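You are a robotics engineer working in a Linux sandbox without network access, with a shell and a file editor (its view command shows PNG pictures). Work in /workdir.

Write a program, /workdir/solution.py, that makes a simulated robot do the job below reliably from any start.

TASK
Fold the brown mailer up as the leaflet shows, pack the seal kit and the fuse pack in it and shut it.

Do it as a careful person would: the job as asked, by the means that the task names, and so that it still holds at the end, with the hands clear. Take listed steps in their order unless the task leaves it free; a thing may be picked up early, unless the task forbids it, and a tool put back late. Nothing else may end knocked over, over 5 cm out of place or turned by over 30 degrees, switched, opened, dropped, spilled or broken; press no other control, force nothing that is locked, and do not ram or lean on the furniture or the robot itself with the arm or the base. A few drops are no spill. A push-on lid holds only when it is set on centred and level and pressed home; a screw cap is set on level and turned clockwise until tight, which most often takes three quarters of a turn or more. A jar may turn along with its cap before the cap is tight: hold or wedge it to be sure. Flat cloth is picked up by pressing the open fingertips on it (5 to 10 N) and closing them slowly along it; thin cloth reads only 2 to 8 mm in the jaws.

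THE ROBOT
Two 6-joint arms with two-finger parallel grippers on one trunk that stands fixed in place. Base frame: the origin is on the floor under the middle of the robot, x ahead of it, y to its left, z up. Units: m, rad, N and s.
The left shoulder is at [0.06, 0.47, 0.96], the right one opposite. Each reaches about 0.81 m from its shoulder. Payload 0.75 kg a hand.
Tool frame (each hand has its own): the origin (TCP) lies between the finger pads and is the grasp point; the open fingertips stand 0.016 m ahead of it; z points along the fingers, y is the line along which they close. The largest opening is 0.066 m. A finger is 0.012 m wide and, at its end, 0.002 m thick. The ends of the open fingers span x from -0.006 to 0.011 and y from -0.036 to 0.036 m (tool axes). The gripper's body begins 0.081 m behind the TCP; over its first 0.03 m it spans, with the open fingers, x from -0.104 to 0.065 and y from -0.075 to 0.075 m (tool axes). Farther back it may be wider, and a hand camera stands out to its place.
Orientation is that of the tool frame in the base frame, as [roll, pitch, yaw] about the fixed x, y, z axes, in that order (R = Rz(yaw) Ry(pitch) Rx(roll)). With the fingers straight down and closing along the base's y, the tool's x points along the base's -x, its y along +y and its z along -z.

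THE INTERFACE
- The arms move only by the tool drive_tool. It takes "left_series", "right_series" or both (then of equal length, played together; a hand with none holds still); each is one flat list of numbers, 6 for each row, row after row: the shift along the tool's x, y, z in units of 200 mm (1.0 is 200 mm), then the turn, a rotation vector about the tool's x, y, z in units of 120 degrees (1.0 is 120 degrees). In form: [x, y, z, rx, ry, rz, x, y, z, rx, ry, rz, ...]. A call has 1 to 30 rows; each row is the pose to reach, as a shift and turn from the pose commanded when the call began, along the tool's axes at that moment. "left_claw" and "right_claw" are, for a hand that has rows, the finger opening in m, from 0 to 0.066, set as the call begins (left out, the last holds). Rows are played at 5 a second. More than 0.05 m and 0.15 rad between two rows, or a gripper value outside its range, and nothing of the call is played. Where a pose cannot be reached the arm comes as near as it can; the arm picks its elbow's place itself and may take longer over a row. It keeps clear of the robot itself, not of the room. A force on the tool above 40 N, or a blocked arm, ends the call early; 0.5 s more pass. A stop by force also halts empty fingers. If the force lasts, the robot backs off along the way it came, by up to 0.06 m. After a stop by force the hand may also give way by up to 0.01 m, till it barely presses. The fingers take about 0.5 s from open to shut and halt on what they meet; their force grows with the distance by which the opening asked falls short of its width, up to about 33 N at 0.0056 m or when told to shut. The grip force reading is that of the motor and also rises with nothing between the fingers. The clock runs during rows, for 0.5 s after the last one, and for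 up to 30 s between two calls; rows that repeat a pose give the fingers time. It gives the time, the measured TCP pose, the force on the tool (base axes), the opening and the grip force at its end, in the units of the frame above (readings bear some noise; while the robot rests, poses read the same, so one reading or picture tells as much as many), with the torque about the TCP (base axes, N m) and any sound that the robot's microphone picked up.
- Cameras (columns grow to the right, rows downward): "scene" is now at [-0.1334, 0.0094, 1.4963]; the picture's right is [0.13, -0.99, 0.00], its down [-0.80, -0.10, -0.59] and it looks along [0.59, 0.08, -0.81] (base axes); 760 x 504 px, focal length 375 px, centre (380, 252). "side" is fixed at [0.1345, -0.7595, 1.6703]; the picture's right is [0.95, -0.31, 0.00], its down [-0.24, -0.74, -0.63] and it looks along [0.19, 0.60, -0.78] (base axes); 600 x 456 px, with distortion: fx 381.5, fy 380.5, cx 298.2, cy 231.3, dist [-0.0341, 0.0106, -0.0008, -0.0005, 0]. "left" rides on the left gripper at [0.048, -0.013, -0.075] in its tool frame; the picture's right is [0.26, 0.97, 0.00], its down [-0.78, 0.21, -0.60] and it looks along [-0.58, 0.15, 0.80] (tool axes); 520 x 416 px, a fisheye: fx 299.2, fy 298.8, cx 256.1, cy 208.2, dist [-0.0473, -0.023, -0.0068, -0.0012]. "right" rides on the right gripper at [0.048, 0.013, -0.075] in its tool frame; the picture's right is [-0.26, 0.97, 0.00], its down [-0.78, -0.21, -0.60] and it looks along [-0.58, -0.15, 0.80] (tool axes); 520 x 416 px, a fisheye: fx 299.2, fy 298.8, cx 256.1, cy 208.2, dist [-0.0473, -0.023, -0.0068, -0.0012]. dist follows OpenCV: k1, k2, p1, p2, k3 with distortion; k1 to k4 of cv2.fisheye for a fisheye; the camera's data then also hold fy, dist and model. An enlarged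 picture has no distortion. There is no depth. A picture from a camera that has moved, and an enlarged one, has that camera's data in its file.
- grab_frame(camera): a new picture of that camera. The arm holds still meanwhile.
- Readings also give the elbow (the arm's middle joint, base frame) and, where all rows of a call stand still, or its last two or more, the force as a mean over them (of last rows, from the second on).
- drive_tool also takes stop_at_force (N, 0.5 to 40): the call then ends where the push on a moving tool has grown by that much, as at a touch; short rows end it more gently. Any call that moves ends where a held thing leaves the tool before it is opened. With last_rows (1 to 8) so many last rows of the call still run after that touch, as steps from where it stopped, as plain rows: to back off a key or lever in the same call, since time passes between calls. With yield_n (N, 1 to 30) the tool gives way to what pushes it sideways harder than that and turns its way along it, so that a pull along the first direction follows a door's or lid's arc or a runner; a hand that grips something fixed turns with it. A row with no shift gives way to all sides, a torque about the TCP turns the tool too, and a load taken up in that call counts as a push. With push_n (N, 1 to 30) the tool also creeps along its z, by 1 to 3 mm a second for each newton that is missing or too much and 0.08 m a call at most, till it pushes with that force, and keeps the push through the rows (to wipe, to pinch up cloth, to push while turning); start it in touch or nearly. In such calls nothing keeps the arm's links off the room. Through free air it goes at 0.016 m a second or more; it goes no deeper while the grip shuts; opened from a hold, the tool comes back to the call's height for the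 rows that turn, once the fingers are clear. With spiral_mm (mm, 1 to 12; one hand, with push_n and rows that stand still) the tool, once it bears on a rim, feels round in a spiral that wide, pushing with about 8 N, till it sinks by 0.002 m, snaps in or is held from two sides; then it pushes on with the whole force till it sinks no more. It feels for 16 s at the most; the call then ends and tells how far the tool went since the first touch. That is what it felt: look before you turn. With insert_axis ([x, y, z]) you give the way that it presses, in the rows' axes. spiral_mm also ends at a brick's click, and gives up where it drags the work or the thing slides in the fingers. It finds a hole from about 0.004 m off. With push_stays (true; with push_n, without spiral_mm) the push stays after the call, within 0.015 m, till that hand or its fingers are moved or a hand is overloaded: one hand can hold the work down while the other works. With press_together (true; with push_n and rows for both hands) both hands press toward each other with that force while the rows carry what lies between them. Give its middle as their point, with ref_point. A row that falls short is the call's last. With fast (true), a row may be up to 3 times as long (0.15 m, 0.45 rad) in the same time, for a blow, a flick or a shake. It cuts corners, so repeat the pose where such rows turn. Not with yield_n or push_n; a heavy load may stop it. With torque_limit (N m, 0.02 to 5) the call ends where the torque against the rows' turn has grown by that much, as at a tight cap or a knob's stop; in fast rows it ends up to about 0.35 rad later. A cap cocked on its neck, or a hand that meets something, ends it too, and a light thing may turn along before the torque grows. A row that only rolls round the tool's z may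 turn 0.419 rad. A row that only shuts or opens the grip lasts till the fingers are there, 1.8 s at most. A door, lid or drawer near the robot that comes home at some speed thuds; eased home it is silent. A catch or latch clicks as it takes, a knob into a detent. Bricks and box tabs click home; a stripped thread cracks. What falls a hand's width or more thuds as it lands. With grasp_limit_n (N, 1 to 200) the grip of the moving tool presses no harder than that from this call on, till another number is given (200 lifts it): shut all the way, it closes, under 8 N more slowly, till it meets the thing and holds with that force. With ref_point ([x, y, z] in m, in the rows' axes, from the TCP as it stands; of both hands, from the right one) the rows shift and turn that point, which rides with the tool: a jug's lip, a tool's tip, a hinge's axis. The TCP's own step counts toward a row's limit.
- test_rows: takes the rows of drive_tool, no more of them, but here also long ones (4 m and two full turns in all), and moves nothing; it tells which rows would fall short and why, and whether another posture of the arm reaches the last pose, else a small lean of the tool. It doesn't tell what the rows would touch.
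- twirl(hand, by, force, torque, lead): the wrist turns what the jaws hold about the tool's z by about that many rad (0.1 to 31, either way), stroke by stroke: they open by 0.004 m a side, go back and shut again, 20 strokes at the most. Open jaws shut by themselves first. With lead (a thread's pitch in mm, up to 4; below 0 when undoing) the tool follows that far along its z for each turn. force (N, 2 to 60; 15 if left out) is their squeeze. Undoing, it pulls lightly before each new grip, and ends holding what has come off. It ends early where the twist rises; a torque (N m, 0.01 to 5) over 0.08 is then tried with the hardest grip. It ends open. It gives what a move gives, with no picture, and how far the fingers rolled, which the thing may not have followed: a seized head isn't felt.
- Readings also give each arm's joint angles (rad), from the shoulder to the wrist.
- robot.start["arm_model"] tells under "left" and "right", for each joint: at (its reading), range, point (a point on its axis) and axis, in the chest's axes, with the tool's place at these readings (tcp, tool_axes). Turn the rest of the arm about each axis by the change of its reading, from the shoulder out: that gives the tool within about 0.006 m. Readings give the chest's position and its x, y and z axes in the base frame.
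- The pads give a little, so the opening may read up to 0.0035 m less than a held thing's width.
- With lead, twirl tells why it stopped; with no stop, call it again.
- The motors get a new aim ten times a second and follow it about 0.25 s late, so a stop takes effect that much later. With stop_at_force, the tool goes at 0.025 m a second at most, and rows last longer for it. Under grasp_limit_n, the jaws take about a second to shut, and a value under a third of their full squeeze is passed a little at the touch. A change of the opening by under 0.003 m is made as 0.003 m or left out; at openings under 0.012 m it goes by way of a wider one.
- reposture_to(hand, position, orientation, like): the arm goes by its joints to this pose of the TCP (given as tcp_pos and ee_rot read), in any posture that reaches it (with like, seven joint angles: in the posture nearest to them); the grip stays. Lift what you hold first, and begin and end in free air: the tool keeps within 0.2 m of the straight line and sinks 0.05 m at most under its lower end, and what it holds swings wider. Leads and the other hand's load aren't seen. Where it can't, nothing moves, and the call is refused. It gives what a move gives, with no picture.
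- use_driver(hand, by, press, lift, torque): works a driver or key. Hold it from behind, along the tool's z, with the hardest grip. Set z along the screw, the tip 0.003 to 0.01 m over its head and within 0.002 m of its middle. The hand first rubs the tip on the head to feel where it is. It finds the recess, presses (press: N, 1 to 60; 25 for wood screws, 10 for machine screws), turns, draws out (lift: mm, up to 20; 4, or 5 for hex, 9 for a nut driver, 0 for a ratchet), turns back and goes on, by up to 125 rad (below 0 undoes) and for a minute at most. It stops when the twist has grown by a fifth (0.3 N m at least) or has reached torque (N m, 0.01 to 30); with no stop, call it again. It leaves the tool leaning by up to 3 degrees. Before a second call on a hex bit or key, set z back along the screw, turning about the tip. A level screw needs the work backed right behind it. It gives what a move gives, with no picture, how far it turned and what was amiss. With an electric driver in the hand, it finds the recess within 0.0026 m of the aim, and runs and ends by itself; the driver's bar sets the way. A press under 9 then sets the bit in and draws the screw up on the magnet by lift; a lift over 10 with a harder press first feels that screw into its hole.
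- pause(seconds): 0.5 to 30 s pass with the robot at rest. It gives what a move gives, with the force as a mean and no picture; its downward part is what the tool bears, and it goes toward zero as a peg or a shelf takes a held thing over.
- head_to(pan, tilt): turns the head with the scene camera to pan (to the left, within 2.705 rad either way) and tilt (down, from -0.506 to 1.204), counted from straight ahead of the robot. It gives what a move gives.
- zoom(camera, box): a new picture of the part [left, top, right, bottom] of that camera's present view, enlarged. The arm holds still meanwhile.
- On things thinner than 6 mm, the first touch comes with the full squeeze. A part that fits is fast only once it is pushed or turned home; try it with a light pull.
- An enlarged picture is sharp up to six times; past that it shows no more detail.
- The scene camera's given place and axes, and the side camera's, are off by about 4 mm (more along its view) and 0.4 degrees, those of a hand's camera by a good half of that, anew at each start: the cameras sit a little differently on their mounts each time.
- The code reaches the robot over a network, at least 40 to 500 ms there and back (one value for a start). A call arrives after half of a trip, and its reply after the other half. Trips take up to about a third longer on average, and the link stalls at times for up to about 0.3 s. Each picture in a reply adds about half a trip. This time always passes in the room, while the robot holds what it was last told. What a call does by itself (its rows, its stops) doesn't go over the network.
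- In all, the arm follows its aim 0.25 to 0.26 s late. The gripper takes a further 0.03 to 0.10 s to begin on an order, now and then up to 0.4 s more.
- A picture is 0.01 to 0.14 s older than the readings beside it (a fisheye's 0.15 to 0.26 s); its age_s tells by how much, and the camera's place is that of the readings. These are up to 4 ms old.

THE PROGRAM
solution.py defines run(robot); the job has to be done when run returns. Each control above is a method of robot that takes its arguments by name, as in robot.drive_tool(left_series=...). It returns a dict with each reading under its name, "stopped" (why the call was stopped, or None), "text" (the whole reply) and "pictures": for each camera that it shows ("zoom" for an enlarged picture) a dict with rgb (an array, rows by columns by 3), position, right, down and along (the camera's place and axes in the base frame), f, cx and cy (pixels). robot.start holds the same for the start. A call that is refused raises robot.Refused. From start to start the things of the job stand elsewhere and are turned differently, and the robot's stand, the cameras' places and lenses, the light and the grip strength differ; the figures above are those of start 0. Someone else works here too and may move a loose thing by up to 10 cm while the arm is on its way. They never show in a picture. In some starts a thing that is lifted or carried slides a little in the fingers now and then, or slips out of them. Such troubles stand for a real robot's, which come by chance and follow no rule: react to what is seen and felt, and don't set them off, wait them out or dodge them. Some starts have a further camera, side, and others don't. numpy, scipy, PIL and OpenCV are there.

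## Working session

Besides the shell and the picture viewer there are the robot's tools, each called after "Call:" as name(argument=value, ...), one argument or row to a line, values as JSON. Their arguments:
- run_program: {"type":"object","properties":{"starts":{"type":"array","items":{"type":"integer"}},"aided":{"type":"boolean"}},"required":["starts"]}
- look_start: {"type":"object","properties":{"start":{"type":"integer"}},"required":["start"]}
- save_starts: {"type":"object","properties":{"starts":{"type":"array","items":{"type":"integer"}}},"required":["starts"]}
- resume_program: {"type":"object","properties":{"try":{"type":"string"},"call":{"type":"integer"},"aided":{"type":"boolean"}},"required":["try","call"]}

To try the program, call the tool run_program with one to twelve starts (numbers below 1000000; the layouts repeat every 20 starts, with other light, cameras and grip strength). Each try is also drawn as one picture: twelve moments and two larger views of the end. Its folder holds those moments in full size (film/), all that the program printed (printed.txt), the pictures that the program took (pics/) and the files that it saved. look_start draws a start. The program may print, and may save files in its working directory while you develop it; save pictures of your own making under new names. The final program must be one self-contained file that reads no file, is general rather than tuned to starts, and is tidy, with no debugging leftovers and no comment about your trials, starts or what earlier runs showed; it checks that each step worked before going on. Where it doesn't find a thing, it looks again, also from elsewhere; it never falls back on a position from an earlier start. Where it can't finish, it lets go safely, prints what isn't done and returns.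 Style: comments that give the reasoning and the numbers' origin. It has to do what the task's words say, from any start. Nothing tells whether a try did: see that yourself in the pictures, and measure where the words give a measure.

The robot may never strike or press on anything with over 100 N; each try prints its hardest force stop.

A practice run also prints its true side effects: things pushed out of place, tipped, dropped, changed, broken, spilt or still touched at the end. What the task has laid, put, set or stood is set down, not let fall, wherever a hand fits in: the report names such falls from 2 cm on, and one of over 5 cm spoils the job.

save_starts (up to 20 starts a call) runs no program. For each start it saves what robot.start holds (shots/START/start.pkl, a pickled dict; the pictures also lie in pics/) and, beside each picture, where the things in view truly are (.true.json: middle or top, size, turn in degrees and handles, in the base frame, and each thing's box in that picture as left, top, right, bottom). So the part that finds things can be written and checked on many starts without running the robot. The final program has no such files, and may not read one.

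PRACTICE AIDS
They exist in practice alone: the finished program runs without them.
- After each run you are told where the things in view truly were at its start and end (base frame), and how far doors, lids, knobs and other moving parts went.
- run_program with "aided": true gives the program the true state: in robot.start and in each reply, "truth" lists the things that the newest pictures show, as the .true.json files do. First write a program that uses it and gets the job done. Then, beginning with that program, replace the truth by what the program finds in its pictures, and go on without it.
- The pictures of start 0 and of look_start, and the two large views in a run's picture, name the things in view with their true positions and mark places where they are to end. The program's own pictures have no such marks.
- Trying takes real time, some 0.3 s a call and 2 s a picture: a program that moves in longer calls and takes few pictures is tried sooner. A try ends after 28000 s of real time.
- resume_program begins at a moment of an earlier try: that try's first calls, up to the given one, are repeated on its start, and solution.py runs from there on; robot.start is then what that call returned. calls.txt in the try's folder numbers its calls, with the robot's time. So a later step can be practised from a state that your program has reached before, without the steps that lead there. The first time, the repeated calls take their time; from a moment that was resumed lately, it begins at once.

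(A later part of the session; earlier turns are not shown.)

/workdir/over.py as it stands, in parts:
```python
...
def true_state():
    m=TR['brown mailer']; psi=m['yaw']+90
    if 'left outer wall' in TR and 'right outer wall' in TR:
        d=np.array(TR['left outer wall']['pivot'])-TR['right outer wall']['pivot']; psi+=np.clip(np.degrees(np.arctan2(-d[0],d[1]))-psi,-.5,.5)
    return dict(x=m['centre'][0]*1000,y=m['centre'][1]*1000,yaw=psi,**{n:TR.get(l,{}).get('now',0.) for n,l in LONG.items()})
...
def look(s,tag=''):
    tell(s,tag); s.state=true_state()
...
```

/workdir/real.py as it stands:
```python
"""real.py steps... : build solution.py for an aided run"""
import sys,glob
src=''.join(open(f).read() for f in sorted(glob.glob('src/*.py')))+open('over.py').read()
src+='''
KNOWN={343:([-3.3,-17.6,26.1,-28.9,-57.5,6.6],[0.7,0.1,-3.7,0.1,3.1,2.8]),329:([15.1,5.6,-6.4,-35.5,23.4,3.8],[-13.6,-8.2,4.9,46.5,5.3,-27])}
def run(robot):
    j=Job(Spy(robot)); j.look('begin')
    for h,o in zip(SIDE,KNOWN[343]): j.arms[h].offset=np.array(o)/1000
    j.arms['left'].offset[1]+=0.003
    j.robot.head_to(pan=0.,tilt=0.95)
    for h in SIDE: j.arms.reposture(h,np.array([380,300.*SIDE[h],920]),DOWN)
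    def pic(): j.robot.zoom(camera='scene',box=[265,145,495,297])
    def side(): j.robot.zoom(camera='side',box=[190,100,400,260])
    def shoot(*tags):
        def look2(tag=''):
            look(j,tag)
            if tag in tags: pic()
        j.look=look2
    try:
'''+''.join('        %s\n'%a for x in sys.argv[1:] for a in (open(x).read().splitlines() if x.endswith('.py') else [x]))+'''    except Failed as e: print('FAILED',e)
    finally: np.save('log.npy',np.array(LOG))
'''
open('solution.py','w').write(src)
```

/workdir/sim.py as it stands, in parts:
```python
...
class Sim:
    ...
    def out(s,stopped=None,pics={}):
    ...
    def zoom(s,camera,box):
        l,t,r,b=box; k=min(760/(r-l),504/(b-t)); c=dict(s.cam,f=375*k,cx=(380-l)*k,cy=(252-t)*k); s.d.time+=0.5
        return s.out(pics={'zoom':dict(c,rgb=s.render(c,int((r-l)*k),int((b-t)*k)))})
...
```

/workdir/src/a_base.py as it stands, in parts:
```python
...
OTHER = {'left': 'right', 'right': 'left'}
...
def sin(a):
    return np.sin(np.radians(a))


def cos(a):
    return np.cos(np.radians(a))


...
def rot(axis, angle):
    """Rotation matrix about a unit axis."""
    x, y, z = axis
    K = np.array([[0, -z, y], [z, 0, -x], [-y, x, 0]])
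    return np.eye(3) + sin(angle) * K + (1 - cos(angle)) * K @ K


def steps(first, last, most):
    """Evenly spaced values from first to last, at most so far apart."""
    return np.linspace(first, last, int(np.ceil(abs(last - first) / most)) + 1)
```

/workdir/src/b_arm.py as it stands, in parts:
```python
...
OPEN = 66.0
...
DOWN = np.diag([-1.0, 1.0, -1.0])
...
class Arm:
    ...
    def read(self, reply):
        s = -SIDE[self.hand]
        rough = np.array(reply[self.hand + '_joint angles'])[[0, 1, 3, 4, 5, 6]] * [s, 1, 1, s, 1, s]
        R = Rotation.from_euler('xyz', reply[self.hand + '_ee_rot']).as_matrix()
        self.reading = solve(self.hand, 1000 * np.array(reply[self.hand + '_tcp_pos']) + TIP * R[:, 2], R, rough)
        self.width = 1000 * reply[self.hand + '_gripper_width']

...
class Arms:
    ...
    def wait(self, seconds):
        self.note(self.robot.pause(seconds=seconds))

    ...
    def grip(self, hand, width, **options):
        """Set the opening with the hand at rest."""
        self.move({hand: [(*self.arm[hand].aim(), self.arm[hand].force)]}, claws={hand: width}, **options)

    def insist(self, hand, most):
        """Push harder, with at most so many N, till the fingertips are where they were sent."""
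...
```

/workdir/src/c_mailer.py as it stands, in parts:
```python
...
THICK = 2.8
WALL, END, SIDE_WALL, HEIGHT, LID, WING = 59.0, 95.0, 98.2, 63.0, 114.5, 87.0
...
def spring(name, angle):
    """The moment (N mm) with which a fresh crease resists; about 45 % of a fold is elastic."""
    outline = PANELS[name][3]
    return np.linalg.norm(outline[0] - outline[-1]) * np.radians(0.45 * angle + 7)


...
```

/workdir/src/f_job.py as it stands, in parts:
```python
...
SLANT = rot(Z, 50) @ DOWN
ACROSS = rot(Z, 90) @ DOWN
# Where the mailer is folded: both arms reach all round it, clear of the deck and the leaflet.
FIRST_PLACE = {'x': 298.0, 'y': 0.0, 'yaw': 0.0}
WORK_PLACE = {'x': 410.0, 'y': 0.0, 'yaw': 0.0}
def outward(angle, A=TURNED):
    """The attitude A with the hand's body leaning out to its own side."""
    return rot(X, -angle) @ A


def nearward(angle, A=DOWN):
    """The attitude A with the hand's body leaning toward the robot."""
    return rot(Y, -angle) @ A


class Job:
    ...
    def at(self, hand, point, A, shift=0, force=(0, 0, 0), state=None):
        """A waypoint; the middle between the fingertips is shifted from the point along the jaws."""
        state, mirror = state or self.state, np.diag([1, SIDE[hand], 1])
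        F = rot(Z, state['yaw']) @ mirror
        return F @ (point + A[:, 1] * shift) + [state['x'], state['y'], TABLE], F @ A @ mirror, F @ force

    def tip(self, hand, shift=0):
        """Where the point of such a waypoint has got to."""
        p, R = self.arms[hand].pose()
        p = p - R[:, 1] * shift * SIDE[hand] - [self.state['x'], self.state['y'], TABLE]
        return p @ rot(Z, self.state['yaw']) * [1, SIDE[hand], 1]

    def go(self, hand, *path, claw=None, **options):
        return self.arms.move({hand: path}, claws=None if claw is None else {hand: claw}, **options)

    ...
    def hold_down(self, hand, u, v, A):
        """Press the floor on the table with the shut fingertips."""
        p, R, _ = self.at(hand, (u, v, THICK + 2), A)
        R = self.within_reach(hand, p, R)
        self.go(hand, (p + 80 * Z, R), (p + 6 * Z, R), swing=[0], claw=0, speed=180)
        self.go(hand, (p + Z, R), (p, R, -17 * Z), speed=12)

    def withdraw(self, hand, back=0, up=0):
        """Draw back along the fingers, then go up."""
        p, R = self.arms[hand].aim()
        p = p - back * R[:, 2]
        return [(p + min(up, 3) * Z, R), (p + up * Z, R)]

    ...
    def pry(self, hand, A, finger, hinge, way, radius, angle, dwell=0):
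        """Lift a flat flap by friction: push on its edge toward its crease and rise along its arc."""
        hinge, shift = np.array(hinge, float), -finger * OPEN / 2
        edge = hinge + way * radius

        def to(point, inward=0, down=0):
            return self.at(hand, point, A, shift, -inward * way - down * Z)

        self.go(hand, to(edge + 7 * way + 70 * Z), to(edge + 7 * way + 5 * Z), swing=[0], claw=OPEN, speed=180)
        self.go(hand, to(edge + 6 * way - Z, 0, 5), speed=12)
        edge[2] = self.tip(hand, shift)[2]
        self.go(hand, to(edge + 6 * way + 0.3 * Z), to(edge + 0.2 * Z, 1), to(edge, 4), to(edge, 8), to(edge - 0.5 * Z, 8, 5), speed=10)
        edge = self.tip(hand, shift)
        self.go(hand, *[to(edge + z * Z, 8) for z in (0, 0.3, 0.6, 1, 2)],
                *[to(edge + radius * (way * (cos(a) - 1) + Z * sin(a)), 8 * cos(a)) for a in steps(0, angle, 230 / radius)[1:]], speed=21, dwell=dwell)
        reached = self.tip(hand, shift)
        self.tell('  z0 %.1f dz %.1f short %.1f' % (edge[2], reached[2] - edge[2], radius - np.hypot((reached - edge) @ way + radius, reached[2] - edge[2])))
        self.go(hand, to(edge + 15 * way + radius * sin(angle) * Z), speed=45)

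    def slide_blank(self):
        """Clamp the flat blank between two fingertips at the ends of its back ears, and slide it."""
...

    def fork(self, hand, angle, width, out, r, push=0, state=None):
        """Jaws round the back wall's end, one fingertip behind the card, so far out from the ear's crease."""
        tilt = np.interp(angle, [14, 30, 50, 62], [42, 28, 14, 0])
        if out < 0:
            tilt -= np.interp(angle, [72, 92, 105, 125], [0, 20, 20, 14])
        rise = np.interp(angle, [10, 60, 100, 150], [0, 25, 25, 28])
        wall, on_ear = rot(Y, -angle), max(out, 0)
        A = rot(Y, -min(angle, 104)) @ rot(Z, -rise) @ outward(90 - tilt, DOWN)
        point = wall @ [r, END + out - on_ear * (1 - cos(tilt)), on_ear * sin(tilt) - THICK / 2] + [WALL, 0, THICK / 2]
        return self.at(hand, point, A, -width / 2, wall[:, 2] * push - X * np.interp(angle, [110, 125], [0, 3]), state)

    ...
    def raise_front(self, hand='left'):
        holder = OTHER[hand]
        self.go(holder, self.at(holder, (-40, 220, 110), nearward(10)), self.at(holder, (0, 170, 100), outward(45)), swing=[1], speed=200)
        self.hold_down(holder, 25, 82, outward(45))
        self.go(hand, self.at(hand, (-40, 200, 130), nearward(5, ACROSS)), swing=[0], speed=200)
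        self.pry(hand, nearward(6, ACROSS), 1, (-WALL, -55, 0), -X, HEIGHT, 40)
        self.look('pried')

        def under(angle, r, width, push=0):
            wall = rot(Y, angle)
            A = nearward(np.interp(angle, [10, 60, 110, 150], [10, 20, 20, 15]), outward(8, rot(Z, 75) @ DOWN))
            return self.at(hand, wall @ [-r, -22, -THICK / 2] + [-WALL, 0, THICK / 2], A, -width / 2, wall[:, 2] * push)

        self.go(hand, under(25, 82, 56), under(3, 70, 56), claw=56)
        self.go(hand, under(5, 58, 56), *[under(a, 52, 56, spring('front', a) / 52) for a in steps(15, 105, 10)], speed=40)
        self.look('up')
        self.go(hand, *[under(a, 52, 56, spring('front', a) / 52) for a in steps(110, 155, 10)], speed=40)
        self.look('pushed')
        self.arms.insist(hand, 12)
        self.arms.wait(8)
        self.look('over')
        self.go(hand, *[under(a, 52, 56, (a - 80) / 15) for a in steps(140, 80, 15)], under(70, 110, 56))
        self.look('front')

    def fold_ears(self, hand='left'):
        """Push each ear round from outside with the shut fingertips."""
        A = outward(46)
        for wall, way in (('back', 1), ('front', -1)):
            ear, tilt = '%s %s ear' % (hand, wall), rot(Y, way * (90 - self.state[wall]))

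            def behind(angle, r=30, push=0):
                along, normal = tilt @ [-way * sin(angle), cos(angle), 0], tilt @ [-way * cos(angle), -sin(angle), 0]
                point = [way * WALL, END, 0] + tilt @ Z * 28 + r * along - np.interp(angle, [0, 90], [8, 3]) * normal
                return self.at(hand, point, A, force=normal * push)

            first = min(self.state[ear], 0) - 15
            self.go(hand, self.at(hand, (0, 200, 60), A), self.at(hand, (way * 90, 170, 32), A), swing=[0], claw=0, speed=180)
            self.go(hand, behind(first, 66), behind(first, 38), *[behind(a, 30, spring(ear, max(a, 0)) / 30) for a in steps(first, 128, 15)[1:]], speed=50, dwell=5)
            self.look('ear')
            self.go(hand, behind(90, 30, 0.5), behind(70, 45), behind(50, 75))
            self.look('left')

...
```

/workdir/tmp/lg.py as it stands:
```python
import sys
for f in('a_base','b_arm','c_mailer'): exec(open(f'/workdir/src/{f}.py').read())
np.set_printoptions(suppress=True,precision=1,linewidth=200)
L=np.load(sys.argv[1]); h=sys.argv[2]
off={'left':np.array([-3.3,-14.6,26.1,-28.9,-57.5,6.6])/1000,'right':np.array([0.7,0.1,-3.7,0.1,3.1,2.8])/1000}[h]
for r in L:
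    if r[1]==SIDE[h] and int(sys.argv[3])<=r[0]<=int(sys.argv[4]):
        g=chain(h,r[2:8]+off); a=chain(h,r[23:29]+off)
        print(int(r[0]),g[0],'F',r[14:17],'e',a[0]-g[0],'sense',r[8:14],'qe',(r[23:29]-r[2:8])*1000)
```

```bash
cd /workdir && python loc.py 6 raise_back raise_front trace=12 -v 130,25,330,12,13,8,40,0 | head -24
```

```text
0 95s begin 409 -5 0.3 | back=80 lid=-17 lbe=6 rbe=-12  w 30 0 e 0 0
   WARN 7 {'left limit q2'}
8 120s   z0 0.2 dz 45.0 short -0.5 410 -5 0.3 | front=45 back=78 lbe=8  w 66 0 e 6 1
9 121s pried 410 -5 0.3 | front=16  w 66 0 e 1 1
11 129s up 411 -5 0.0 | front=104 rbe=-10  w 56 0 e 2 1
     0 [-3.9 -0.   1.5] [ 0.2 -0.5 18.5] x=411 y=-5 front=108 back=77 lid=-19 left back ear=8 right back ear=-10
     1 [-3.9 -0.   1.9] [ 0.2 -0.4 18.5] x=411 y=-5 front=113 back=77 lid=-19 left back ear=8 right back ear=-10
     2 [-3.9 -0.1  2.1] [ 0.2 -0.4 18.6] x=411 y=-5 front=117 back=77 lid=-19 left back ear=8 right back ear=-10
     3 [-3.8 -0.1  2.5] [ 0.2 -0.4 18.6] x=411 y=-5 front=122 back=77 lid=-19 left back ear=8 right back ear=-10
     4 [-3.7 -0.1  2.8] [ 0.2 -0.4 18.6] x=411 y=-5 front=126 back=77 lid=-19 left back ear=8 right back ear=-10
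     5 [-3.9  0.3  3.7] [ 0.2 -0.4 18.6] x=411 y=-5 front=131 back=77 lid=-19 left back ear=8 right back ear=-10
     6 [-4.5  1.2  5.2] [ 0.2 -0.5 18.7] x=411 y=-5 front=134 back=77 lid=-19 left front ear=-2 left back ear=8 right front ear=-2 right back ear=-10
     7 [-5.1  2.2  6.9] [ 0.3 -0.6 18.7] x=411 y=-5 front=137 back=77 lid=-19 left front ear=-5 left back ear=8 right front ear=-5 right back ear=-10
     8 [-6.   3.4  8.9] [ 0.4 -0.6 18.6] x=411 y=-5 front=139 back=77 lid=-19 left front ear=-9 left back ear=8 right front ear=-9 right back ear=-10
     9 [-6.9  4.9 11.5] [ 0.4 -0.6 18.6] x=411 y=-5 front=141 back=77 lid=-19 left front ear=-12 left back ear=8 right front ear=-12 right back ear=-10
     10 [-7.9  6.4 14.1] [ 0.4 -0.6 18.5] x=411 y=-5 front=143 back=77 lid=-19 left front ear=-16 left back ear=8 right front ear=-16 right back ear=-10
12 132s pushed 421 -6 -1.8 | front=145 lfe=-39 rfe=-39  w 56 0 e 16 10
16 144s over 421 -6 -1.7 | front=150 lfe=-64 rfe=-64  w 56 0 e 2 9
17 147s front 421 -5 -1.7 | front=88 lfe=-34 rfe=-34  w 56 0 e 0 9
real 3s
```

View /workdir/tmp/a.png

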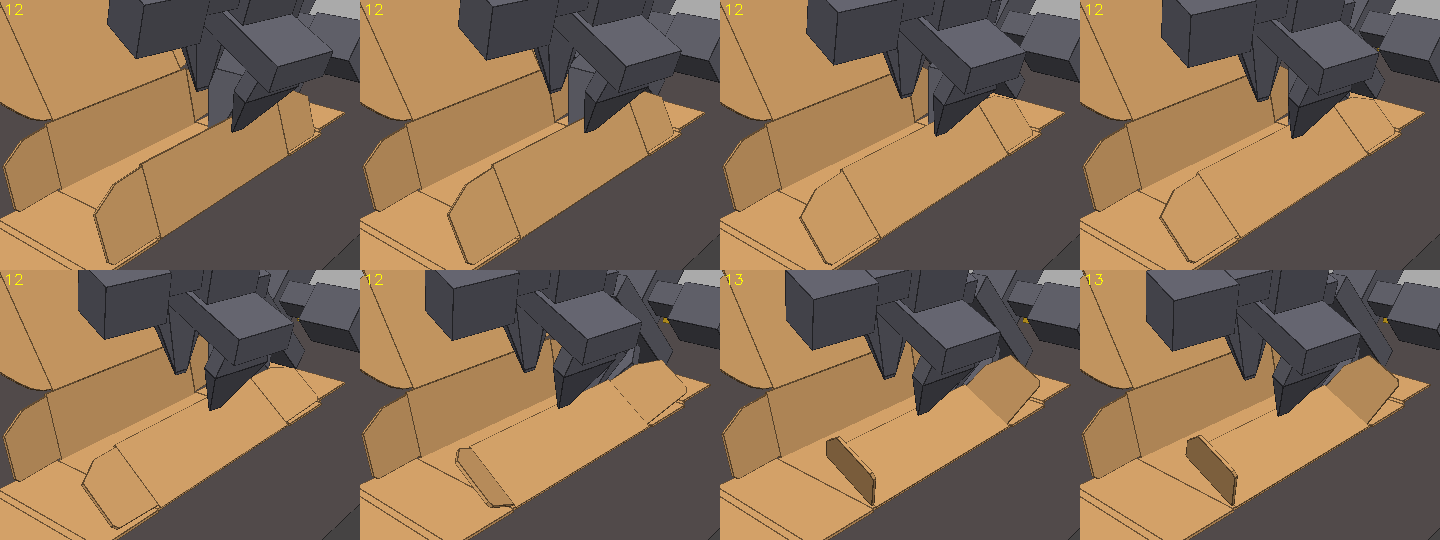

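```bash
cd /workdir && python - <<'E'
s=open('src/f_job.py').read()
s=s.replace('''for a in steps(110, 155, 10)], speed=40)
        self.look('pushed')
        self.arms.insist(hand, 12)
        self.arms.wait(8)
''','''for a in steps(110, 140, 10)], speed=40)
        self.look('pushed')
        for a, f in ((143, 7), (146, 10), (148, 13)):
            self.go(hand, under(a, 52, 56, f))
            self.look('pushed')
        self.arms.wait(8)
''')
open('src/f_job.py','w').write(s)
E
python loc.py 6 raise_back raise_front; python real.py "shoot('pried','up','over','front')" "j.raise_front()" "j.park('right',20,90)" "j.park('left',0,30)" "j.look()" "pic()"
```

```text
0 95s begin 409 -5 0.3 | back=80 lid=-17 lbe=6 rbe=-12  w 30 0 e 0 0
   WARN 7 {'left limit q2'}
8 120s   z0 0.2 dz 45.0 short -0.5 410 -5 0.3 | front=45 back=78 lbe=8  w 66 0 e 6 1
9 121s pried 410 -5 0.3 | front=16  w 66 0 e 1 1
11 129s up 411 -5 0.0 | front=104 rbe=-10  w 56 0 e 2 1
12 131s pushed 411 -5 0.0 | front=137 lfe=-7 rfe=-7  w 56 0 e 5 1
13 132s pushed 411 -5 0.0 | front=140 lfe=-11 rfe=-11  w 56 0 e 5 1
14 133s pushed 411 -5 0.0 | front=142 lfe=-17 rfe=-17  w 56 0 e 5 1
15 134s pushed 423 -4 -2.9 | front=152 lfe=-64 rfe=-64  w 56 0 e 25 11
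16 143s over 423 -4 -2.9 | lfe=-67 rfe=-67  w 56 0 e 25 11
17 145s front 423 -4 -2.9 | front=88 lfe=-34 rfe=-34  w 56 0 e 0 10
real 3s
```

Call:
resume_program(
  try="023_start6",
  call=40,
  aided=true,
)

```text
start 6: the program ran to its end; ended at 153 s after 27 calls; force stops 0; side effects: none; picture: runs/030_start6/film.png
truly, at the start (base frame, m): brown mailer middle [0.343, -0.005, 0.741], turned -83.0 degrees; seal kit middle [0.539, 0.279, 0.749], turned 55.0 degrees; brown mailer inside top [0.347, -0.004, 0.743], turned -83.0 degrees; fuse pack middle [0.5, -0.23, 0.749], turned -88.0 degrees; brown mailer left outer wall middle [0.327, 0.124, 0.741], turned to -0.0 degrees (shut 90.0, open 0.0); brown mailer left wall top middle [0.323, 0.159, 0.741], turned to 0.0 degrees (shut 90.0, open 0.0); brown mailer left inner wall middle [0.318, 0.193, 0.741], turned to 0.0 degrees (shut 90.0, open 0.0); brown mailer left back ear middle [0.416, 0.126, 0.741], turned to 0.0 degrees (shut 90.0, open 0.0); brown mailer left front ear middle [0.239, 0.104, 0.741], turned to -0.0 degrees (shut 90.0, open 0.0); brown mailer back wall middle [0.433, 0.006, 0.741], turned to -0.0 degrees (shut 90.0, open 0.0); brown mailer front wall middle [0.253, -0.016, 0.741], turned to 0.0 degrees (shut 90.0, open 0.0); brown mailer left lid wing middle [0.508, 0.127, 0.741], turned to 0.0 degrees (shut 90.0, open 0.0); brown mailer lid middle [0.521, 0.017, 0.741], turned to -0.0 degrees (shut 90.0, open 0.0); brown mailer right outer wall middle [0.359, -0.134, 0.741], turned to -0.0 degrees (shut 90.0, open 0.0); brown mailer right back ear middle [0.446, -0.114, 0.741], turned to 0.0 degrees (shut 90.0, open 0.0); brown mailer right front ear middle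 [0.269, -0.136, 0.741], turned to -0.0 degrees (shut 90.0, open 0.0)
truly, at the end (base frame, m): brown mailer middle [0.402, -0.002, 0.741], turned -90.0 degrees; seal kit middle [0.539, 0.279, 0.749], turned 55.0 degrees; brown mailer inside top [0.406, -0.002, 0.743], turned -90.0 degrees; fuse pack middle [0.5, -0.23, 0.749], turned -88.0 degrees; brown mailer right inner wall middle [0.402, -0.201, 0.742], turned to 0.0 degrees (shut 90.0, open 0.0); brown mailer left inner wall middle [0.401, 0.197, 0.742], turned to -0.0 degrees (shut 90.0, open 0.0); brown mailer right wall top middle [0.402, -0.167, 0.742], turned to -0.0 degrees (shut 90.0, open 0.0); brown mailer left wall top middle [0.401, 0.163, 0.742], turned to 0.0 degrees (shut 90.0, open 0.0); brown mailer right outer wall middle [0.402, -0.132, 0.742], turned to 0.0 degrees (shut 90.0, open 0.0); brown mailer left outer wall middle [0.401, 0.128, 0.741], turned to -0.0 degrees (shut 90.0, open 0.0); brown mailer right lid wing middle [0.5, -0.112, 0.854], turned to -1.3 degrees (shut 90.0, open 0.0); brown mailer left lid wing middle [0.5, 0.109, 0.854], turned to -1.1 degrees (shut 90.0, open 0.0); brown mailer left back ear middle [0.465, 0.119, 0.771], turned to -0.0 degrees (shut 90.0, open 0.0); brown mailer right back ear middle [0.471, -0.122, 0.77], turned to -13.2 degrees (shut 90.0, open 0.0); brown mailer left front ear middle [0.312, 0.119, 0.742], turned to 0.7 degrees (shut 90.0, open 0.0); brown mailer right front ear middle [0.312, -0.123, 0.742], turned to 0.1 degrees (shut 90.0, open 0.0)
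truly, parts that move: brown mailer left outer wall turns from 90 (shut) to 0 (open) degrees: -0 at the start, -0 to -0 on the way, -0 at the end; brown mailer left wall top turns from 90 (shut) to 0 (open) degrees: 0 at the start, 0 to 0 on the way, 0 at the end; brown mailer left inner wall turns from 90 (shut) to 0 (open) degrees: 0 at the start, 0 to 0 on the way, -0 at the end; brown mailer left back ear turns from 90 (shut) to 0 (open) degrees: 0 at the start, 0 to 0 on the way, -0 at the end; brown mailer left front ear turns from 90 (shut) to 0 (open) degrees: -0 at the start, -0 to 0.8 on the way, 0.7 at the end; brown mailer back wall turns from 90 (shut) to 0 (open) degrees: -0 at the start, -0 to 82.2 on the way, 81.3 at the end; brown mailer front wall turns from 90 (shut) to 0 (open) degrees: 0 at the start, 0 to 0.1 on the way, 0 at the end; brown mailer left lid wing turns from 90 (shut) to 0 (open) degrees: 0 at the start, -1.1 to 0 on the way, -1.1 at the end
0 94s begin 403 1 0.0 | back=82 lid=-22 rbe=-13  w 30 0 e 0 0
11 120s   z0 0.0 dz 43.4 short 16.6 403 1 0.0 |   w 66 0 e 34 3
12 122s pried 403 1 0.0 |   w 66 0 e 2 3
15 129s up 403 1 0.0 |   w 56 0 e 18 3
17 132s pushed 403 1 0.0 |   w 56 0 e 15 3
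18 133s pushed 403 1 0.0 |   w 56 0 e 23 3
19 134s pushed 403 1 0.0 |   w 56 0 e 31 3
20 135s pushed 403 1 0.0 |   w 56 0 e 38 3
21 143s over 403 1 0.0 |   w 56 0 e 38 2
23 146s front 403 1 0.0 |   w 56 0 e 1 2
26 153s  402 -2 0.3 |   w 56 0 e 3 2
```

```bash
cd /workdir && python tmp/lg.py runs/030_start6/log.npy left 8 11;  python tmp/lg.py runs/029_start6/log.npy left 8 24; grep -n "" runs/030_start6/calls.txt | sed -n 9,13p | cut -c1-600
```

```text
8 [306.8 -54.  748.4] F [0. 0. 0.] e [-2.1  0.1 -1.5] sense [-1.  1.  1.  1. -1. -1.] qe [-2.6 -0.2  5.4 -1.8 -3.5  2.6]
9 [307.8 -54.  742.4] F [ 0.  0. -5.] e [-3.4  0.3  0.5] sense [ 0.6  1.  -1.   1.  -1.  -0.3] qe [-4.5 -3.9  5.8 -2.2  3.2 11.4]
10 [313.8 -54.  742.6] F [ 8.  0. -5.] e [ 3.6 -1.   1.2] sense [ 1.   1.  -1.   0.1 -0.2  0.9] qe [ 2.8 -0.6 -2.2  6.5 -7.   5.5]
11 [332.2 -54.8 784. ] F [6.1 0.  0. ] e [31.7 12.8  3.9] sense [ 1.  1. -1. -1.  1.  1.] qe [ 46.9   2.4 -15.3  30.2  -0.   -0.8]
8 [307.8 -54.  748.4] F [0. 0. 0.] e [ 0.7 -0.2  0.8] sense [ 0.7  1.   0.5  1.  -1.  -1. ] qe [ 0.7  2.3 -7.4  0.7  6.4 -2.6]
9 [308.8 -54.  742.4] F [ 0.  0. -5.] e [ 0. -1.  1.] sense [ 1.   1.  -1.   1.  -1.  -0.3] qe [-0.6 -3.5  3.9  0.4 -6.3 -3.5]
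10 [313.8 -54.  743.8] F [7. 0. 0.] e [3.3 1.2 1.4] sense [ 1.   1.  -1.   0.2  1.   1. ] qe [ 3.6 -3.3  2.3  7.3 -1.4  4.7]
11 [313.8 -54.  742.9] F [ 7.  0. -3.] e [ 3.5 -0.3  0.7] sense [ 1.   1.  -1.   0.2 -0.5  0.8] qe [  2.5  -3.8   6.3   8.7 -13.1   5.8]
12 [318.3 -54.1 754.1] F [6.9 0.  0. ] e [-0.5 -1.1 -3.4] sense [ 1. -1. -1. -1.  1.  1.] qe [ -4.5  13.9 -15.5   8.3   5.7   8.1]
13 [302.3 -54.1 754.1] F [0. 0. 0.] e [-1.4 -1.2 -2.9] sense [-1. -1.  1.  1. -1. -1.] qe [-4.8  8.  -5.5  4.9 -1.8 -1.2]
14 [307.8 -54.  748.4] F [0. 0. 0.] e [1.7 0.5 0.3] sense [ 1.   1.  -0.3  0.7 -1.  -1. ] qe [ 3.2 -0.6  0.2 -0.2 -1.1 -2.7]
15 [308.8 -54.  742.4] F [ 0.  0. -5.] e [ 0.5 -0.1  0.9] sense [ 1.   1.  -1.   0.9 -1.  -0.3] qe [ 1.1 -1.5 -0.  -1.1 -0.2  1.4]
16 [313.8 -54.  743.7] F [7. 0. 0.] e [ 3.6 -0.7  1.5] sense [ 1.   1.  -1.   0.1  1.   1. ] qe [ 2.  -0.6 -3.2  9.2 -4.4  1.4]
17 [313.8 -54.  742.8] F [ 7.  0. -9.] e [ 3.6 -0.2  0.8] sense [ 1.   1.  -1.   0.2 -0.5  0.8] qe [ 2.4 -2.   2.2  9.4 -8.6  3.1]
18 [318.4 -54.1 754.2] F [6.9 0.  0. ] e [-0.6 -1.  -4.6] sense [ 1. -1. -1. -1.  1.  1.] qe [ -5.3  15.4 -14.2  10.3   3.1   0.5]
19 [302.4 -54.1 754.2] F [0. 0. 0.] e [-1.1 -1.3 -3.2] sense [-1. -1.  1.  1. -1. -1.] qe [ -3.5  11.6 -11.9   2.2   3.2  -1.5]
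20 [307.8 -54.  748.4] F [0. 0. 0.] e [-0.7  0.3 -0.4] sense [ 1.   1.  -0.3  0.7 -1.  -1. ] qe [-0.9 -0.7  2.7  0.  -0.4 -2.8]
21 [308.8 -54.  742.4] F [ 0.  0. -5.] e [-1.  -0.9  0.7] sense [ 1.   1.  -1.   1.  -1.  -0.3] qe [-1.5 -3.4  4.5 -1.7 -4.9  3.4]
22 [313.8 -54.  743.5] F [4. 0. 0.] e [ 3.6 -0.9  1.1] sense [ 1.   1.  -1.   0.1  1.   1. ] qe [  4.    8.6 -20.9   2.5  10.6   5. ]
23 [313.8 -54.  742.6] F [ 4.  0. -9.] e [ 3.5 -0.8  0.8] sense [ 1.   1.  -1.   0.2 -0.5  0.8] qe [  4.   -2.5   2.9   3.5 -12.    3.9]
24 [318.4 -54.7 754.1] F [3.9 0.  0. ] e [10.   4.4 -1.9] sense [ 1. -1. -1. -1.  1.  1.] qe [14.9  6.8 -6.4 11.   0.5 -0.6]
9:9 20.2 s drive_tool
10:10 21.7 s drive_tool
11:11 22.9 s drive_tool
12:12 24.4 s drive_tool
13:13 26.9 s drive_tool
```

```bash
cd /workdir && cat runs/023_start6/printed.txt | cut -c1-150; cat runs/026_start6/printed.txt | cut -c1-150
```

```text
0 0s begin 343 -5 7.0 |   w 66 66 e 0 0
7 15s slid 298 0 0.0 |   w 66 66 e 1 2
14 28s pried 298 0 -0.3 | lbe=25  w 66 0 e 0 3
18 36s under 298 0 -0.3 | lbe=32  w 15 0 e 2 3
21 44s raised 294 2 1.8 | back=93 lid=-5 lbe=-2  w 2 0 e 7 4
25 51s pinched 293 2 2.5 | back=61 lid=-0 lbe=1  w 2 0 e 3 5
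28 59s moved 405 1 -0.5 |   w 2 0 e 2 3
31 66s held 406 1 0.0 | front=2 back=54 lbe=10 tilt 3 w 14 0 e 3 3
32 69s past 406 1 0.0 | front=0 back=122 lid=-10 lbe=2  w 16 0 e 6 4
33 71s pushed 406 1 0.0 | back=142 lid=-37 tuck=-2 lbe=-15  w 33 0 e 18 3
37 88s over 406 1 0.0 | back=147 lid=-43 lbe=-25  w 32 0 e 14 3
40 94s back 403 1 0.0 | back=82 lid=-22 lbe=-0 rbe=-13  w 30 0 e 2 2
52 126s pried 404 1 -0.6 |   w 66 0 e 1 1
54 134s up 404 1 -0.6 |   w 56 0 e 19 1
56 137s pushed 404 1 -0.6 |   w 56 0 e 11 1
59 148s over 404 1 -0.6 |   w 56 0 e 1 1
61 150s front 404 1 -0.6 |   w 56 0 e 1 1
0 94s begin 403 1 0.0 | back=82 lid=-22 rbe=-13  w 30 0 e 0 0
7 111s  403 1 0.0 |   w 30 0 e 0 2
11 121s   z0 -0.2 dz 8.4 short -0.3 403 1 0.0 | front=8  w 66 0 e 4 2
12 122s  403 1 0.0 | front=-0  w 66 0 e 2 2
16 130s   z0 0.3 dz 7.9 short 0.2 403 1 0.0 | front=8  w 66 0 e 4 2
17 131s  403 1 0.0 | front=-0  w 66 0 e 4 2
Traceback (most recent call last):
  File "solution.py", line 522, in run
    j.look(); j.pry('left', nearward(lean, ACROSS), 1, (-WALL, v, 0), -X, HEIGHT, 12)
              ~~~~~^^^^^^^^^^^^^^^^^^^^^^^^^^^^^^^^^^^^^^^^^^^^^^^^^^^^^^^^^^^^^^^^^^
  File "solution.py", line 363, in pry
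    self.go(hand, to(edge + 7 * way + 70 * Z), to(edge + 7 * way + 5 * Z), swing=[0], claw=OPEN, speed=180)
    ~~~~~~~^^^^^^^^^^^^^^^^^^^^^^^^^^^^^^^^^^^^^^^^^^^^^^^^^^^^^^^^^^^^^^^^^^^^^^^^^^^^^^^^^^^^^^^^^^^^^^^^
  File "solution.py", line 327, in go
    return self.arms.move({hand: path}, claws=None if claw is None else {hand: claw}, **options)
           ~~~~~~~~~~~~~~^^^^^^^^^^^^^^^^^^^^^^^^^^^^^^^^^^^^^^^^^^^^^^^^^^^^^^^^^^^^^^^^^^^^^^^
  File "solution.py", line 205, in move
    stopped = self.note(self.robot.drive_tool(**call))['stopped']
                        ~~~~~~~~~~~~~~~~~~~~~^^^^^^^^
  File "solution.py", line 483, in <lambda>
    def __getattr__(s,n): return lambda **k:remember(getattr(s.r,n)(**k))
                                                     ~~~~~~~~~~~~~~^^^^^
Refused: row 3 steps farther than a row can; nothing moved
```

```bash
cd /workdir && cat > tmp/x.py <<'E'
def pry(hand,A,finger,hinge,way,radius,angles,F,speed,tag):
    hinge, shift = np.array(hinge, float), -finger * OPEN / 2
    edge = hinge + way * radius
    def to(point, inward=0, down=0): return j.at(hand, point, A, shift, -inward * way - down * Z)
    j.go(hand, to(edge + 7 * way + 18 * Z), to(edge + 7 * way + 5 * Z), claw=OPEN)
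    j.go(hand, to(edge + 6 * way - Z, 0, 5), speed=12)
    edge[2] = j.tip(hand, shift)[2]
    j.go(hand, to(edge + 6 * way + 0.3 * Z), to(edge + 0.2 * Z, 1), to(edge, 4), to(edge, F), to(edge - 0.5 * Z, F, 5), speed=10)
    edge = j.tip(hand, shift); out=[]
    def rec(): t=j.tip(hand,shift)-edge; out.append('(%.1f %.1f z%.1f w%.1f)'%(*t,63*sin(true_state()['front'])))
    first=[to(edge + z * Z, F) for z in (0, 0.3, 0.6, 1, 2)]; a0=0
    if len(angles)>2:
        for w in first: j.go(hand,w); rec()
        first=[]
    for angle in angles:
        j.go(hand, *first, *[to(edge + radius * (way * (cos(a) - 1) + Z * sin(a)), F * cos(a)) for a in steps(a0, angle, speed*11 / radius)[1:]], speed=speed); rec(); first=[]; a0=angle
    if len(angles)>2: j.robot.zoom(camera='scene',box=[340,225,440,291])
    j.go(hand, to(edge + 15 * way + radius * sin(angle) * Z), speed=45); rec()
    print(tag,edge[[0,2]].round(1),*out)
j.go('right', j.at('right', (0, 170, 100), outward(45)), swing=[0], speed=200); j.hold_down('right', 25, 82, outward(45))
j.go('left', j.at('left', (-100,-55, 80), nearward(5,ACROSS)), swing=[0], speed=200)
for lean,v,F,angles,speed in ((6,-55,8,(4,8,12,16),21),(6,-55,8,(7,16),21),(6,-55,8,(16,),21),(6,-55,8,(16,),42),(6,-55,4,(4,8,12,16),21),(6,-25,8,(4,8,12,16),21),(6,-25,8,(16,),21),(6,-25,8,(16,),42),(6,-25,5,(16,),21),(6,25,6,(4,8,12,16),21),(6,25,6,(16,),21)):
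    j.state=true_state(); pry('left', nearward(lean, ACROSS), 1, (-WALL, v, 0), -X, HEIGHT, angles,F,speed,(v,F,speed))
j.look()
E
python real.py tmp/x.py
```

```text
(no output)
```

Call:
resume_program(
  try="023_start6",
  call=40,
  aided=true,
)

```text
start 6: the program ran to its end; ended at 232 s after 99 calls; force stops 0; side effects: spares mailer is still touched; picture: runs/031_start6/film.png
truly, at the start (base frame, m): brown mailer middle [0.343, -0.005, 0.741], turned -83.0 degrees; seal kit middle [0.539, 0.279, 0.749], turned 55.0 degrees; brown mailer inside top [0.347, -0.004, 0.743], turned -83.0 degrees; fuse pack middle [0.5, -0.23, 0.749], turned -88.0 degrees; brown mailer left outer wall middle [0.327, 0.124, 0.741], turned to -0.0 degrees (shut 90.0, open 0.0); brown mailer left wall top middle [0.323, 0.159, 0.741], turned to 0.0 degrees (shut 90.0, open 0.0); brown mailer left inner wall middle [0.318, 0.193, 0.741], turned to 0.0 degrees (shut 90.0, open 0.0); brown mailer left back ear middle [0.416, 0.126, 0.741], turned to 0.0 degrees (shut 90.0, open 0.0); brown mailer left front ear middle [0.239, 0.104, 0.741], turned to -0.0 degrees (shut 90.0, open 0.0); brown mailer back wall middle [0.433, 0.006, 0.741], turned to -0.0 degrees (shut 90.0, open 0.0); brown mailer front wall middle [0.253, -0.016, 0.741], turned to 0.0 degrees (shut 90.0, open 0.0); brown mailer left lid wing middle [0.508, 0.127, 0.741], turned to 0.0 degrees (shut 90.0, open 0.0); brown mailer lid middle [0.521, 0.017, 0.741], turned to -0.0 degrees (shut 90.0, open 0.0); brown mailer right outer wall middle [0.359, -0.134, 0.741], turned to -0.0 degrees (shut 90.0, open 0.0); brown mailer right back ear middle [0.446, -0.114, 0.741], turned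 to 0.0 degrees (shut 90.0, open 0.0); brown mailer right front ear middle [0.269, -0.136, 0.741], turned to -0.0 degrees (shut 90.0, open 0.0)
truly, at the end (base frame, m): brown mailer middle [0.408, 0.002, 0.741], turned -92.0 degrees; seal kit middle [0.539, 0.279, 0.749], turned 55.0 degrees; brown mailer inside top [0.412, 0.002, 0.743], turned -92.0 degrees; fuse pack middle [0.5, -0.23, 0.749], turned -88.0 degrees; brown mailer front wall middle [0.317, 0.005, 0.742], turned to -0.0 degrees (shut 90.0, open 0.0); brown mailer right outer wall middle [0.403, -0.128, 0.742], turned to 0.0 degrees (shut 90.0, open 0.0); brown mailer right back ear middle [0.473, -0.121, 0.77], turned to -13.1 degrees (shut 90.0, open 0.0); brown mailer right wall top middle [0.402, -0.163, 0.742], turned to -0.0 degrees (shut 90.0, open 0.0); brown mailer back wall middle [0.471, 0.0, 0.773], turned to 81.5 degrees (shut 90.0, open 0.0); brown mailer left front ear middle [0.322, 0.126, 0.742], turned to 0.7 degrees (shut 90.0, open 0.0); brown mailer right inner wall middle [0.401, -0.197, 0.742], turned to 0.0 degrees (shut 90.0, open 0.0); brown mailer right front ear middle [0.315, -0.116, 0.742], turned to 0.1 degrees (shut 90.0, open 0.0); brown mailer right lid wing middle [0.502, -0.111, 0.854], turned to -1.2 degrees (shut 90.0, open 0.0); brown mailer left outer wall middle [0.412, 0.132, 0.742], turned to -0.0 degrees (shut 90.0, open 0.0); brown mailer lid middle [0.505, -0.001, 0.853], turned to -21.9 degrees (shut 90.0, open 0.0); brown mailer left wall top middle [0.413, 0.167, 0.742], turned to 0.0 degrees (shut 90.0, open 0.0)
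truly, parts that move: brown mailer left outer wall turns from 90 (shut) to 0 (open) degrees: -0 at the start, -0 to -0 on the way, -0 at the end; brown mailer left wall top turns from 90 (shut) to 0 (open) degrees: 0 at the start, 0 to 0 on the way, 0 at the end; brown mailer left inner wall turns from 90 (shut) to 0 (open) degrees: 0 at the start, 0 to 0 on the way, -0 at the end; brown mailer left back ear turns from 90 (shut) to 0 (open) degrees: 0 at the start, 0 to 0 on the way, -0 at the end; brown mailer left front ear turns from 90 (shut) to 0 (open) degrees: -0 at the start, -0 to 0.8 on the way, 0.7 at the end; brown mailer back wall turns from 90 (shut) to 0 (open) degrees: -0 at the start, -0 to 82.2 on the way, 81.5 at the end; brown mailer front wall turns from 90 (shut) to 0 (open) degrees: 0 at the start, 0 to 11.2 on the way, -0 at the end; brown mailer left lid wing turns from 90 (shut) to 0 (open) degrees: 0 at the start, -1.1 to 0 on the way, -1.1 at the end
0 94s begin 403 1 0.0 | back=82 lid=-22 rbe=-13  w 30 0 e 0 0
(-55, 8, 21) [-118.6    0.5] (0.1 -0.2 z0.0 w0.0) (0.1 -0.3 z0.1 w0.2) (0.1 -0.2 z0.3 w0.4) (0.3 -0.3 z0.8 w1.0) (0.3 -0.3 z1.0 w1.1) (0.2 -0.2 z1.8 w1.8) (0.4 0.0 z4.2 w4.4) (0.5 -0.1 z7.6 w7.8) (1.1 -0.2 z11.1 w11.3) (-20.3 -0.4 z14.4 w0.0)
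(-55, 8, 21) [-118.3    0.3] (0.2 -0.2 z3.2 w3.8) (1.0 -0.2 z11.6 w12.1) (-18.3 -1.5 z15.5 w0.0)
(-55, 8, 21) [-118.8   -0.1] (0.7 -0.3 z12.1 w12.2) (-16.5 0.8 z15.6 w0.0)
(-55, 8, 42) [-108.9    2.6] (45.4 14.6 z19.3 w-0.0) (-18.0 -1.5 z14.0 w-0.0)
(-55, 4, 21) [-109.2    2.7] (23.5 8.1 z2.3 w-0.0) (22.7 8.2 z2.0 w-0.0) (22.9 8.2 z2.5 w-0.0) (23.2 7.5 z4.3 w-0.0) (23.5 7.1 z3.8 w-0.0) (23.6 6.7 z4.9 w-0.0) (23.7 7.1 z8.7 w-0.0) (23.4 6.6 z13.9 w0.0) (23.6 7.1 z17.4 w0.0) (-15.9 -0.2 z15.3 w0.0)
(-25, 8, 21) [-119.1    0. ] (0.3 -0.3 z-0.1 w0.0) (0.4 -0.1 z0.6 w0.8) (0.4 -0.1 z0.7 w0.9) (0.4 -0.0 z0.6 w0.9) (0.4 0.0 z0.4 w0.7) (0.4 0.0 z0.4 w0.7) (0.3 -0.2 z3.7 w4.0) (0.9 -0.1 z7.8 w8.2) (1.5 0.3 z11.2 w11.6) (-15.8 0.7 z14.3 w0.0)
(-25, 8, 21) [-118.9   -0. ] (0.6 -0.1 z11.6 w11.8) (-15.4 0.1 z14.5 w0.0)
(-25, 8, 42) [-118.6   -0.2] (0.7 0.2 z11.6 w11.9) (-17.5 -0.6 z16.8 w0.0)
(-25, 5, 21) [-119.5   -0.1] (25.0 8.7 z18.0 w0.0) (-17.0 -0.8 z16.5 w0.0)
(25, 6, 21) [-119.4    0.2] (0.0 -0.1 z-0.1 w0.0) (0.1 -0.1 z-0.2 w0.0) (0.1 -0.2 z-0.2 w0.0) (0.2 -0.0 z0.1 w0.3) (0.3 0.0 z0.3 w0.5) (0.5 0.3 z1.7 w2.0) (0.5 0.2 z5.1 w5.6) (1.1 0.6 z8.1 w8.4) (23.4 8.9 z17.8 w0.0) (-15.6 0.4 z16.0 w0.0)
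(25, 6, 21) [-119.3    0.3] (20.1 7.4 z17.2 w-0.0) (-14.9 -0.3 z16.6 w-0.0)
99 232s  408 2 -2.0 |   w 66 0 e 1 3
```

```bash
cd /workdir && python - <<'E'
s=open('src/f_job.py').read()
a=s.index("    def fork("); b=s.index("    def fold_ears")
s=s[:a]+'''    def fork(self, hand, wall, angle, width, out, r, push=0, state=None):
        """Jaws round a wall's end, one fingertip behind the card, so far out from the ear's crease."""
        way = WAY[wall]
        tilt = np.interp(angle, [14, 30, 50, 62], [42, 28, 14, 0])
        if out < 0:
            tilt -= np.interp(angle, [72, 92, 105, 125], [0, 20, 20, 14])
        rise = np.interp(angle, [10, 60, 100, 150], [0, 25, 25, 28] if wall == 'back' else [8, 43, 43, 46])
        fold, on_ear = rot(Y, -way * angle), max(out, 0)
        A = rot(Y, -way * min(angle, 104)) @ rot(Z, -way * rise) @ outward(90 - tilt, DOWN)
        point = fold @ [way * r, END + out - on_ear * (1 - cos(tilt)), on_ear * sin(tilt) - THICK / 2]
        force = fold[:, 2] * push - way * X * np.interp(angle, [110, 125], [0, 3])
        return self.at(hand, point + [way * WALL, 0, THICK / 2], A, -width / 2, force, state)

    def slide(self):
        self.slide_blank()
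        self.look('slid')

    def lift_wall(self, wall, hand='left'):
        way = WAY[wall]

        def fork(*args, **options):
            return self.fork(hand, wall, *args, **options)

        self.pry(hand, outward(7, DOWN), 1, (way * 80, END, 0), Y, 55, 35)
        self.look('pried')
        A = outward(48, DOWN)
        self.go(hand, self.at(hand, (way * 94, 175, 30), A, -20), self.at(hand, (way * 94, 160, 4), A, -20), claw=40, swing=[0])
        self.go(hand, self.at(hand, (way * 94, 140, 4), A, -20), self.at(hand, (way * 98, 122, 12), A, -20),
                fork(0, 40, 20, 42), speed=35)
        self.go(hand, fork(0, 14, 20, 42), claw=14)
        self.go(hand, fork(0, THICK, 20, 42))
        self.look('under')
        self.arms.grip(hand, 0)
        self.go(hand, *[fork(a, THICK, 20, 42, spring(wall, a) / 42) for a in (14, 30, 50, 62, 80, 95)], speed=60, dwell=5)
        self.look('raised')
        self.go(hand, fork(62, THICK, 20, 42, 1), fork(50, THICK, 20, 42))
        self.go(hand, fork(40, 14, 20, 48), fork(40, 14, -12, 48), fork(55, 14, -12, 48), claw=14, speed=60)

    def overfold(self, wall, hand='left'):
        def fork(*args, **options):
            return self.fork(hand, wall, *args, **options)

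        self.go(hand, fork(58, 14, -11, 53), claw=14)
        self.look('held')
        self.go(hand, *[fork(a, 14, -11, 53, spring(wall, a) / 50) for a in steps(62, 122, 10)], speed=60)
        self.look('past')
        self.go(hand, *[fork(a, 30, -11, 57, spring(wall, a) / 45) for a in steps(125, 155, 10)], speed=40, claw=30)
        self.look('pushed')
        self.arms.insist(hand, 14)
        self.arms.wait(12)
        self.look('over')
        self.go(hand, *[fork(a, 30, -11, 50, (a - 80) / 15) for a in steps(145, 80, 15)], fork(80, 30, 85, 60))

    def raise_back(self, hand='left'):
        holder = OTHER[hand]
        self.hold_down(holder, -20, 40, outward(10, SLANT))
        self.lift_wall('back')
        self.go(hand, self.fork(hand, 'back', 62, THICK, -12, 48, 1))
        self.arms.grip(hand, 0)
        self.look('pinched')
        self.go(holder, *self.withdraw(holder, up=40), self.at(holder, (-45, 330, 90), nearward(35), state=WORK_PLACE), swing=[2], speed=200)
        self.go(hand, self.fork(hand, 'back', 62, THICK, -12, 48), self.fork(hand, 'back', 62, THICK, -12, 48, state=WORK_PLACE), speed=70)
        self.look('moved')
        self.hold_down(holder, -48, -25, nearward(35))
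        self.overfold('back')
        self.go(holder, *self.withdraw(holder, back=30, up=30))
        self.look('back')

    def raise_front(self, hand='left'):
        holder = OTHER[hand]
        self.hold_down(holder, 20, -15, outward(22, rot(Z, 90) @ DOWN))
        self.go(hand, self.at(hand, (0, 230, 100), outward(30, DOWN)), swing=[0], speed=200)
        self.lift_wall('front')
        self.overfold('front')
        self.look('front')

'''+s[b:]
s=s.replace("# Where the mailer is folded","WAY = {'back': 1, 'front': -1}\n# Where the mailer is folded")
s=s.replace("to(edge + 6 * way + 0.3 * Z), to(edge + 0.2 * Z, 1), to(edge, 4), to(edge, 8), to(edge - 0.5 * Z, 8, 5), speed=10)","to(edge + 6 * way, 0, 1), to(edge, 1, 1), to(edge, 4, 1), to(edge, 8, 1), to(edge, 8, 4), speed=10)")
open('src/f_job.py','w').write(s)
E
python loc.py 6 slide raise_back raise_front -v 160,30,520,30,70,16,60,30
```

```text
0 14s begin 300 0 0.0 | lbe=3 rbe=3  w 66 66 e 0 0
6 28s   z0 0.3 dz 34.2 short 9.2 300 0 -0.3 | lbe=55 rbe=1  w 66 0 e 16 2
7 29s pried 300 0 -0.3 | lbe=21  w 66 0 e 1 2
11 36s under 301 -0 -0.3 | lid=-2 lbe=32  w 14 0 e 1 2
   touch 13 R:d405/R wing=2.5N lid/R:rail=5.1N
13 44s raised 300 1 0.3 | back=94 lid=-10 tuck=2 lbe=-1 rw=-15  w 2 0 e 3 2
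   touch 14 lid/R:rail=2mm R:d405/R wing=0mm
17 51s pinched 301 0 0.0 | back=62 lid=-3 lbe=7 lw=-3 rw=-1  w 3 0 e 5 1
19 58s moved 410 -5 -0.3 | lid=-5 tuck=0 tilt 2 w 3 0 e 1 0
22 64s held 412 -4 0.0 | back=55 lid=-2 lbe=17 lw=0 tilt 1 w 14 0 e 4 2
   touch 23 lid/R:d405=0.3N R:d405/tuck=1mm
23 68s past 410 -4 0.3 | back=120 lid=-8 lbe=1 lw=-9  w 15 0 e 1 2
   touch 24 lid/R:d405=1.2N R:d405/tuck=0.9N
24 70s pushed 410 -3 0.6 | back=139 lid=-36 lbe=-6 lw=-2 rbe=-10  w 31 0 e 18 2
   touch 25 lid/R:d405=5mm R:d405/tuck=0.8N
   touch 26 R:d405/tuck=0.8N
   touch 27 R:d405/tuck=0.8N
   touch 28 R:d405/tuck=0.8N
28 87s over 410 -3 0.6 | back=144 lid=-44 lbe=-23 rbe=-42  w 31 0 e 13 2
   touch 29 R:d405/tuck=0.5N lid/R:d405=3mm L:rail/L wing=0.3N
30 92s back 408 -49 24.9 | back=80 lid=-40 lbe=-8 lw=3 rbe=-15  w 30 0 e 0 1
   touch 31 lid/R:rail=0mm
   touch 32 lid/R:rail=0.6N
   touch 33 lid/R:rail=0.1N
   touch 34 lid/R:rail=-0mm
   touch 35 lid/R:rail=-0mm
   touch 36 lid/R:rail=0.1N
   touch 37 lid/R:rail=0.1N
37 110s   z0 0.3 dz 36.8 short -0.5 408 -50 25.3 | back=76 lfe=42 lw=0  w 66 0 e 7 0
   touch 38 lid/R:rail=0.2N
38 111s pried 408 -50 25.3 | lfe=10 rbe=-16  w 66 0 e 0 0
^^^^
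  File "<string>", line 470, in raise_front
  File "<string>", line 424, in lift_wall
  File "<string>", line 330, in go
  File "<string>", line 193, in move
  File "<string>", line 187, in plan
Failed: a pose is out of the left arm's reach(0, array([-1.13,  0.44,  2.31,  3.13,  0.44,  1.57]))

real 10s
```

```bash
cd /workdir && python loc.py 6 slide raise_back -v 250,20,620,28,30,12,100,0 | tail -3
```

```text
   touch 29 R:d405/tuck=0.5N lid/R:d405=3mm L:rail/L wing=0.3N
30 92s back 408 -49 24.9 | back=80 lid=-40 lbe=-8 lw=3 rbe=-15  w 30 0 e 0 1
real 8s
```

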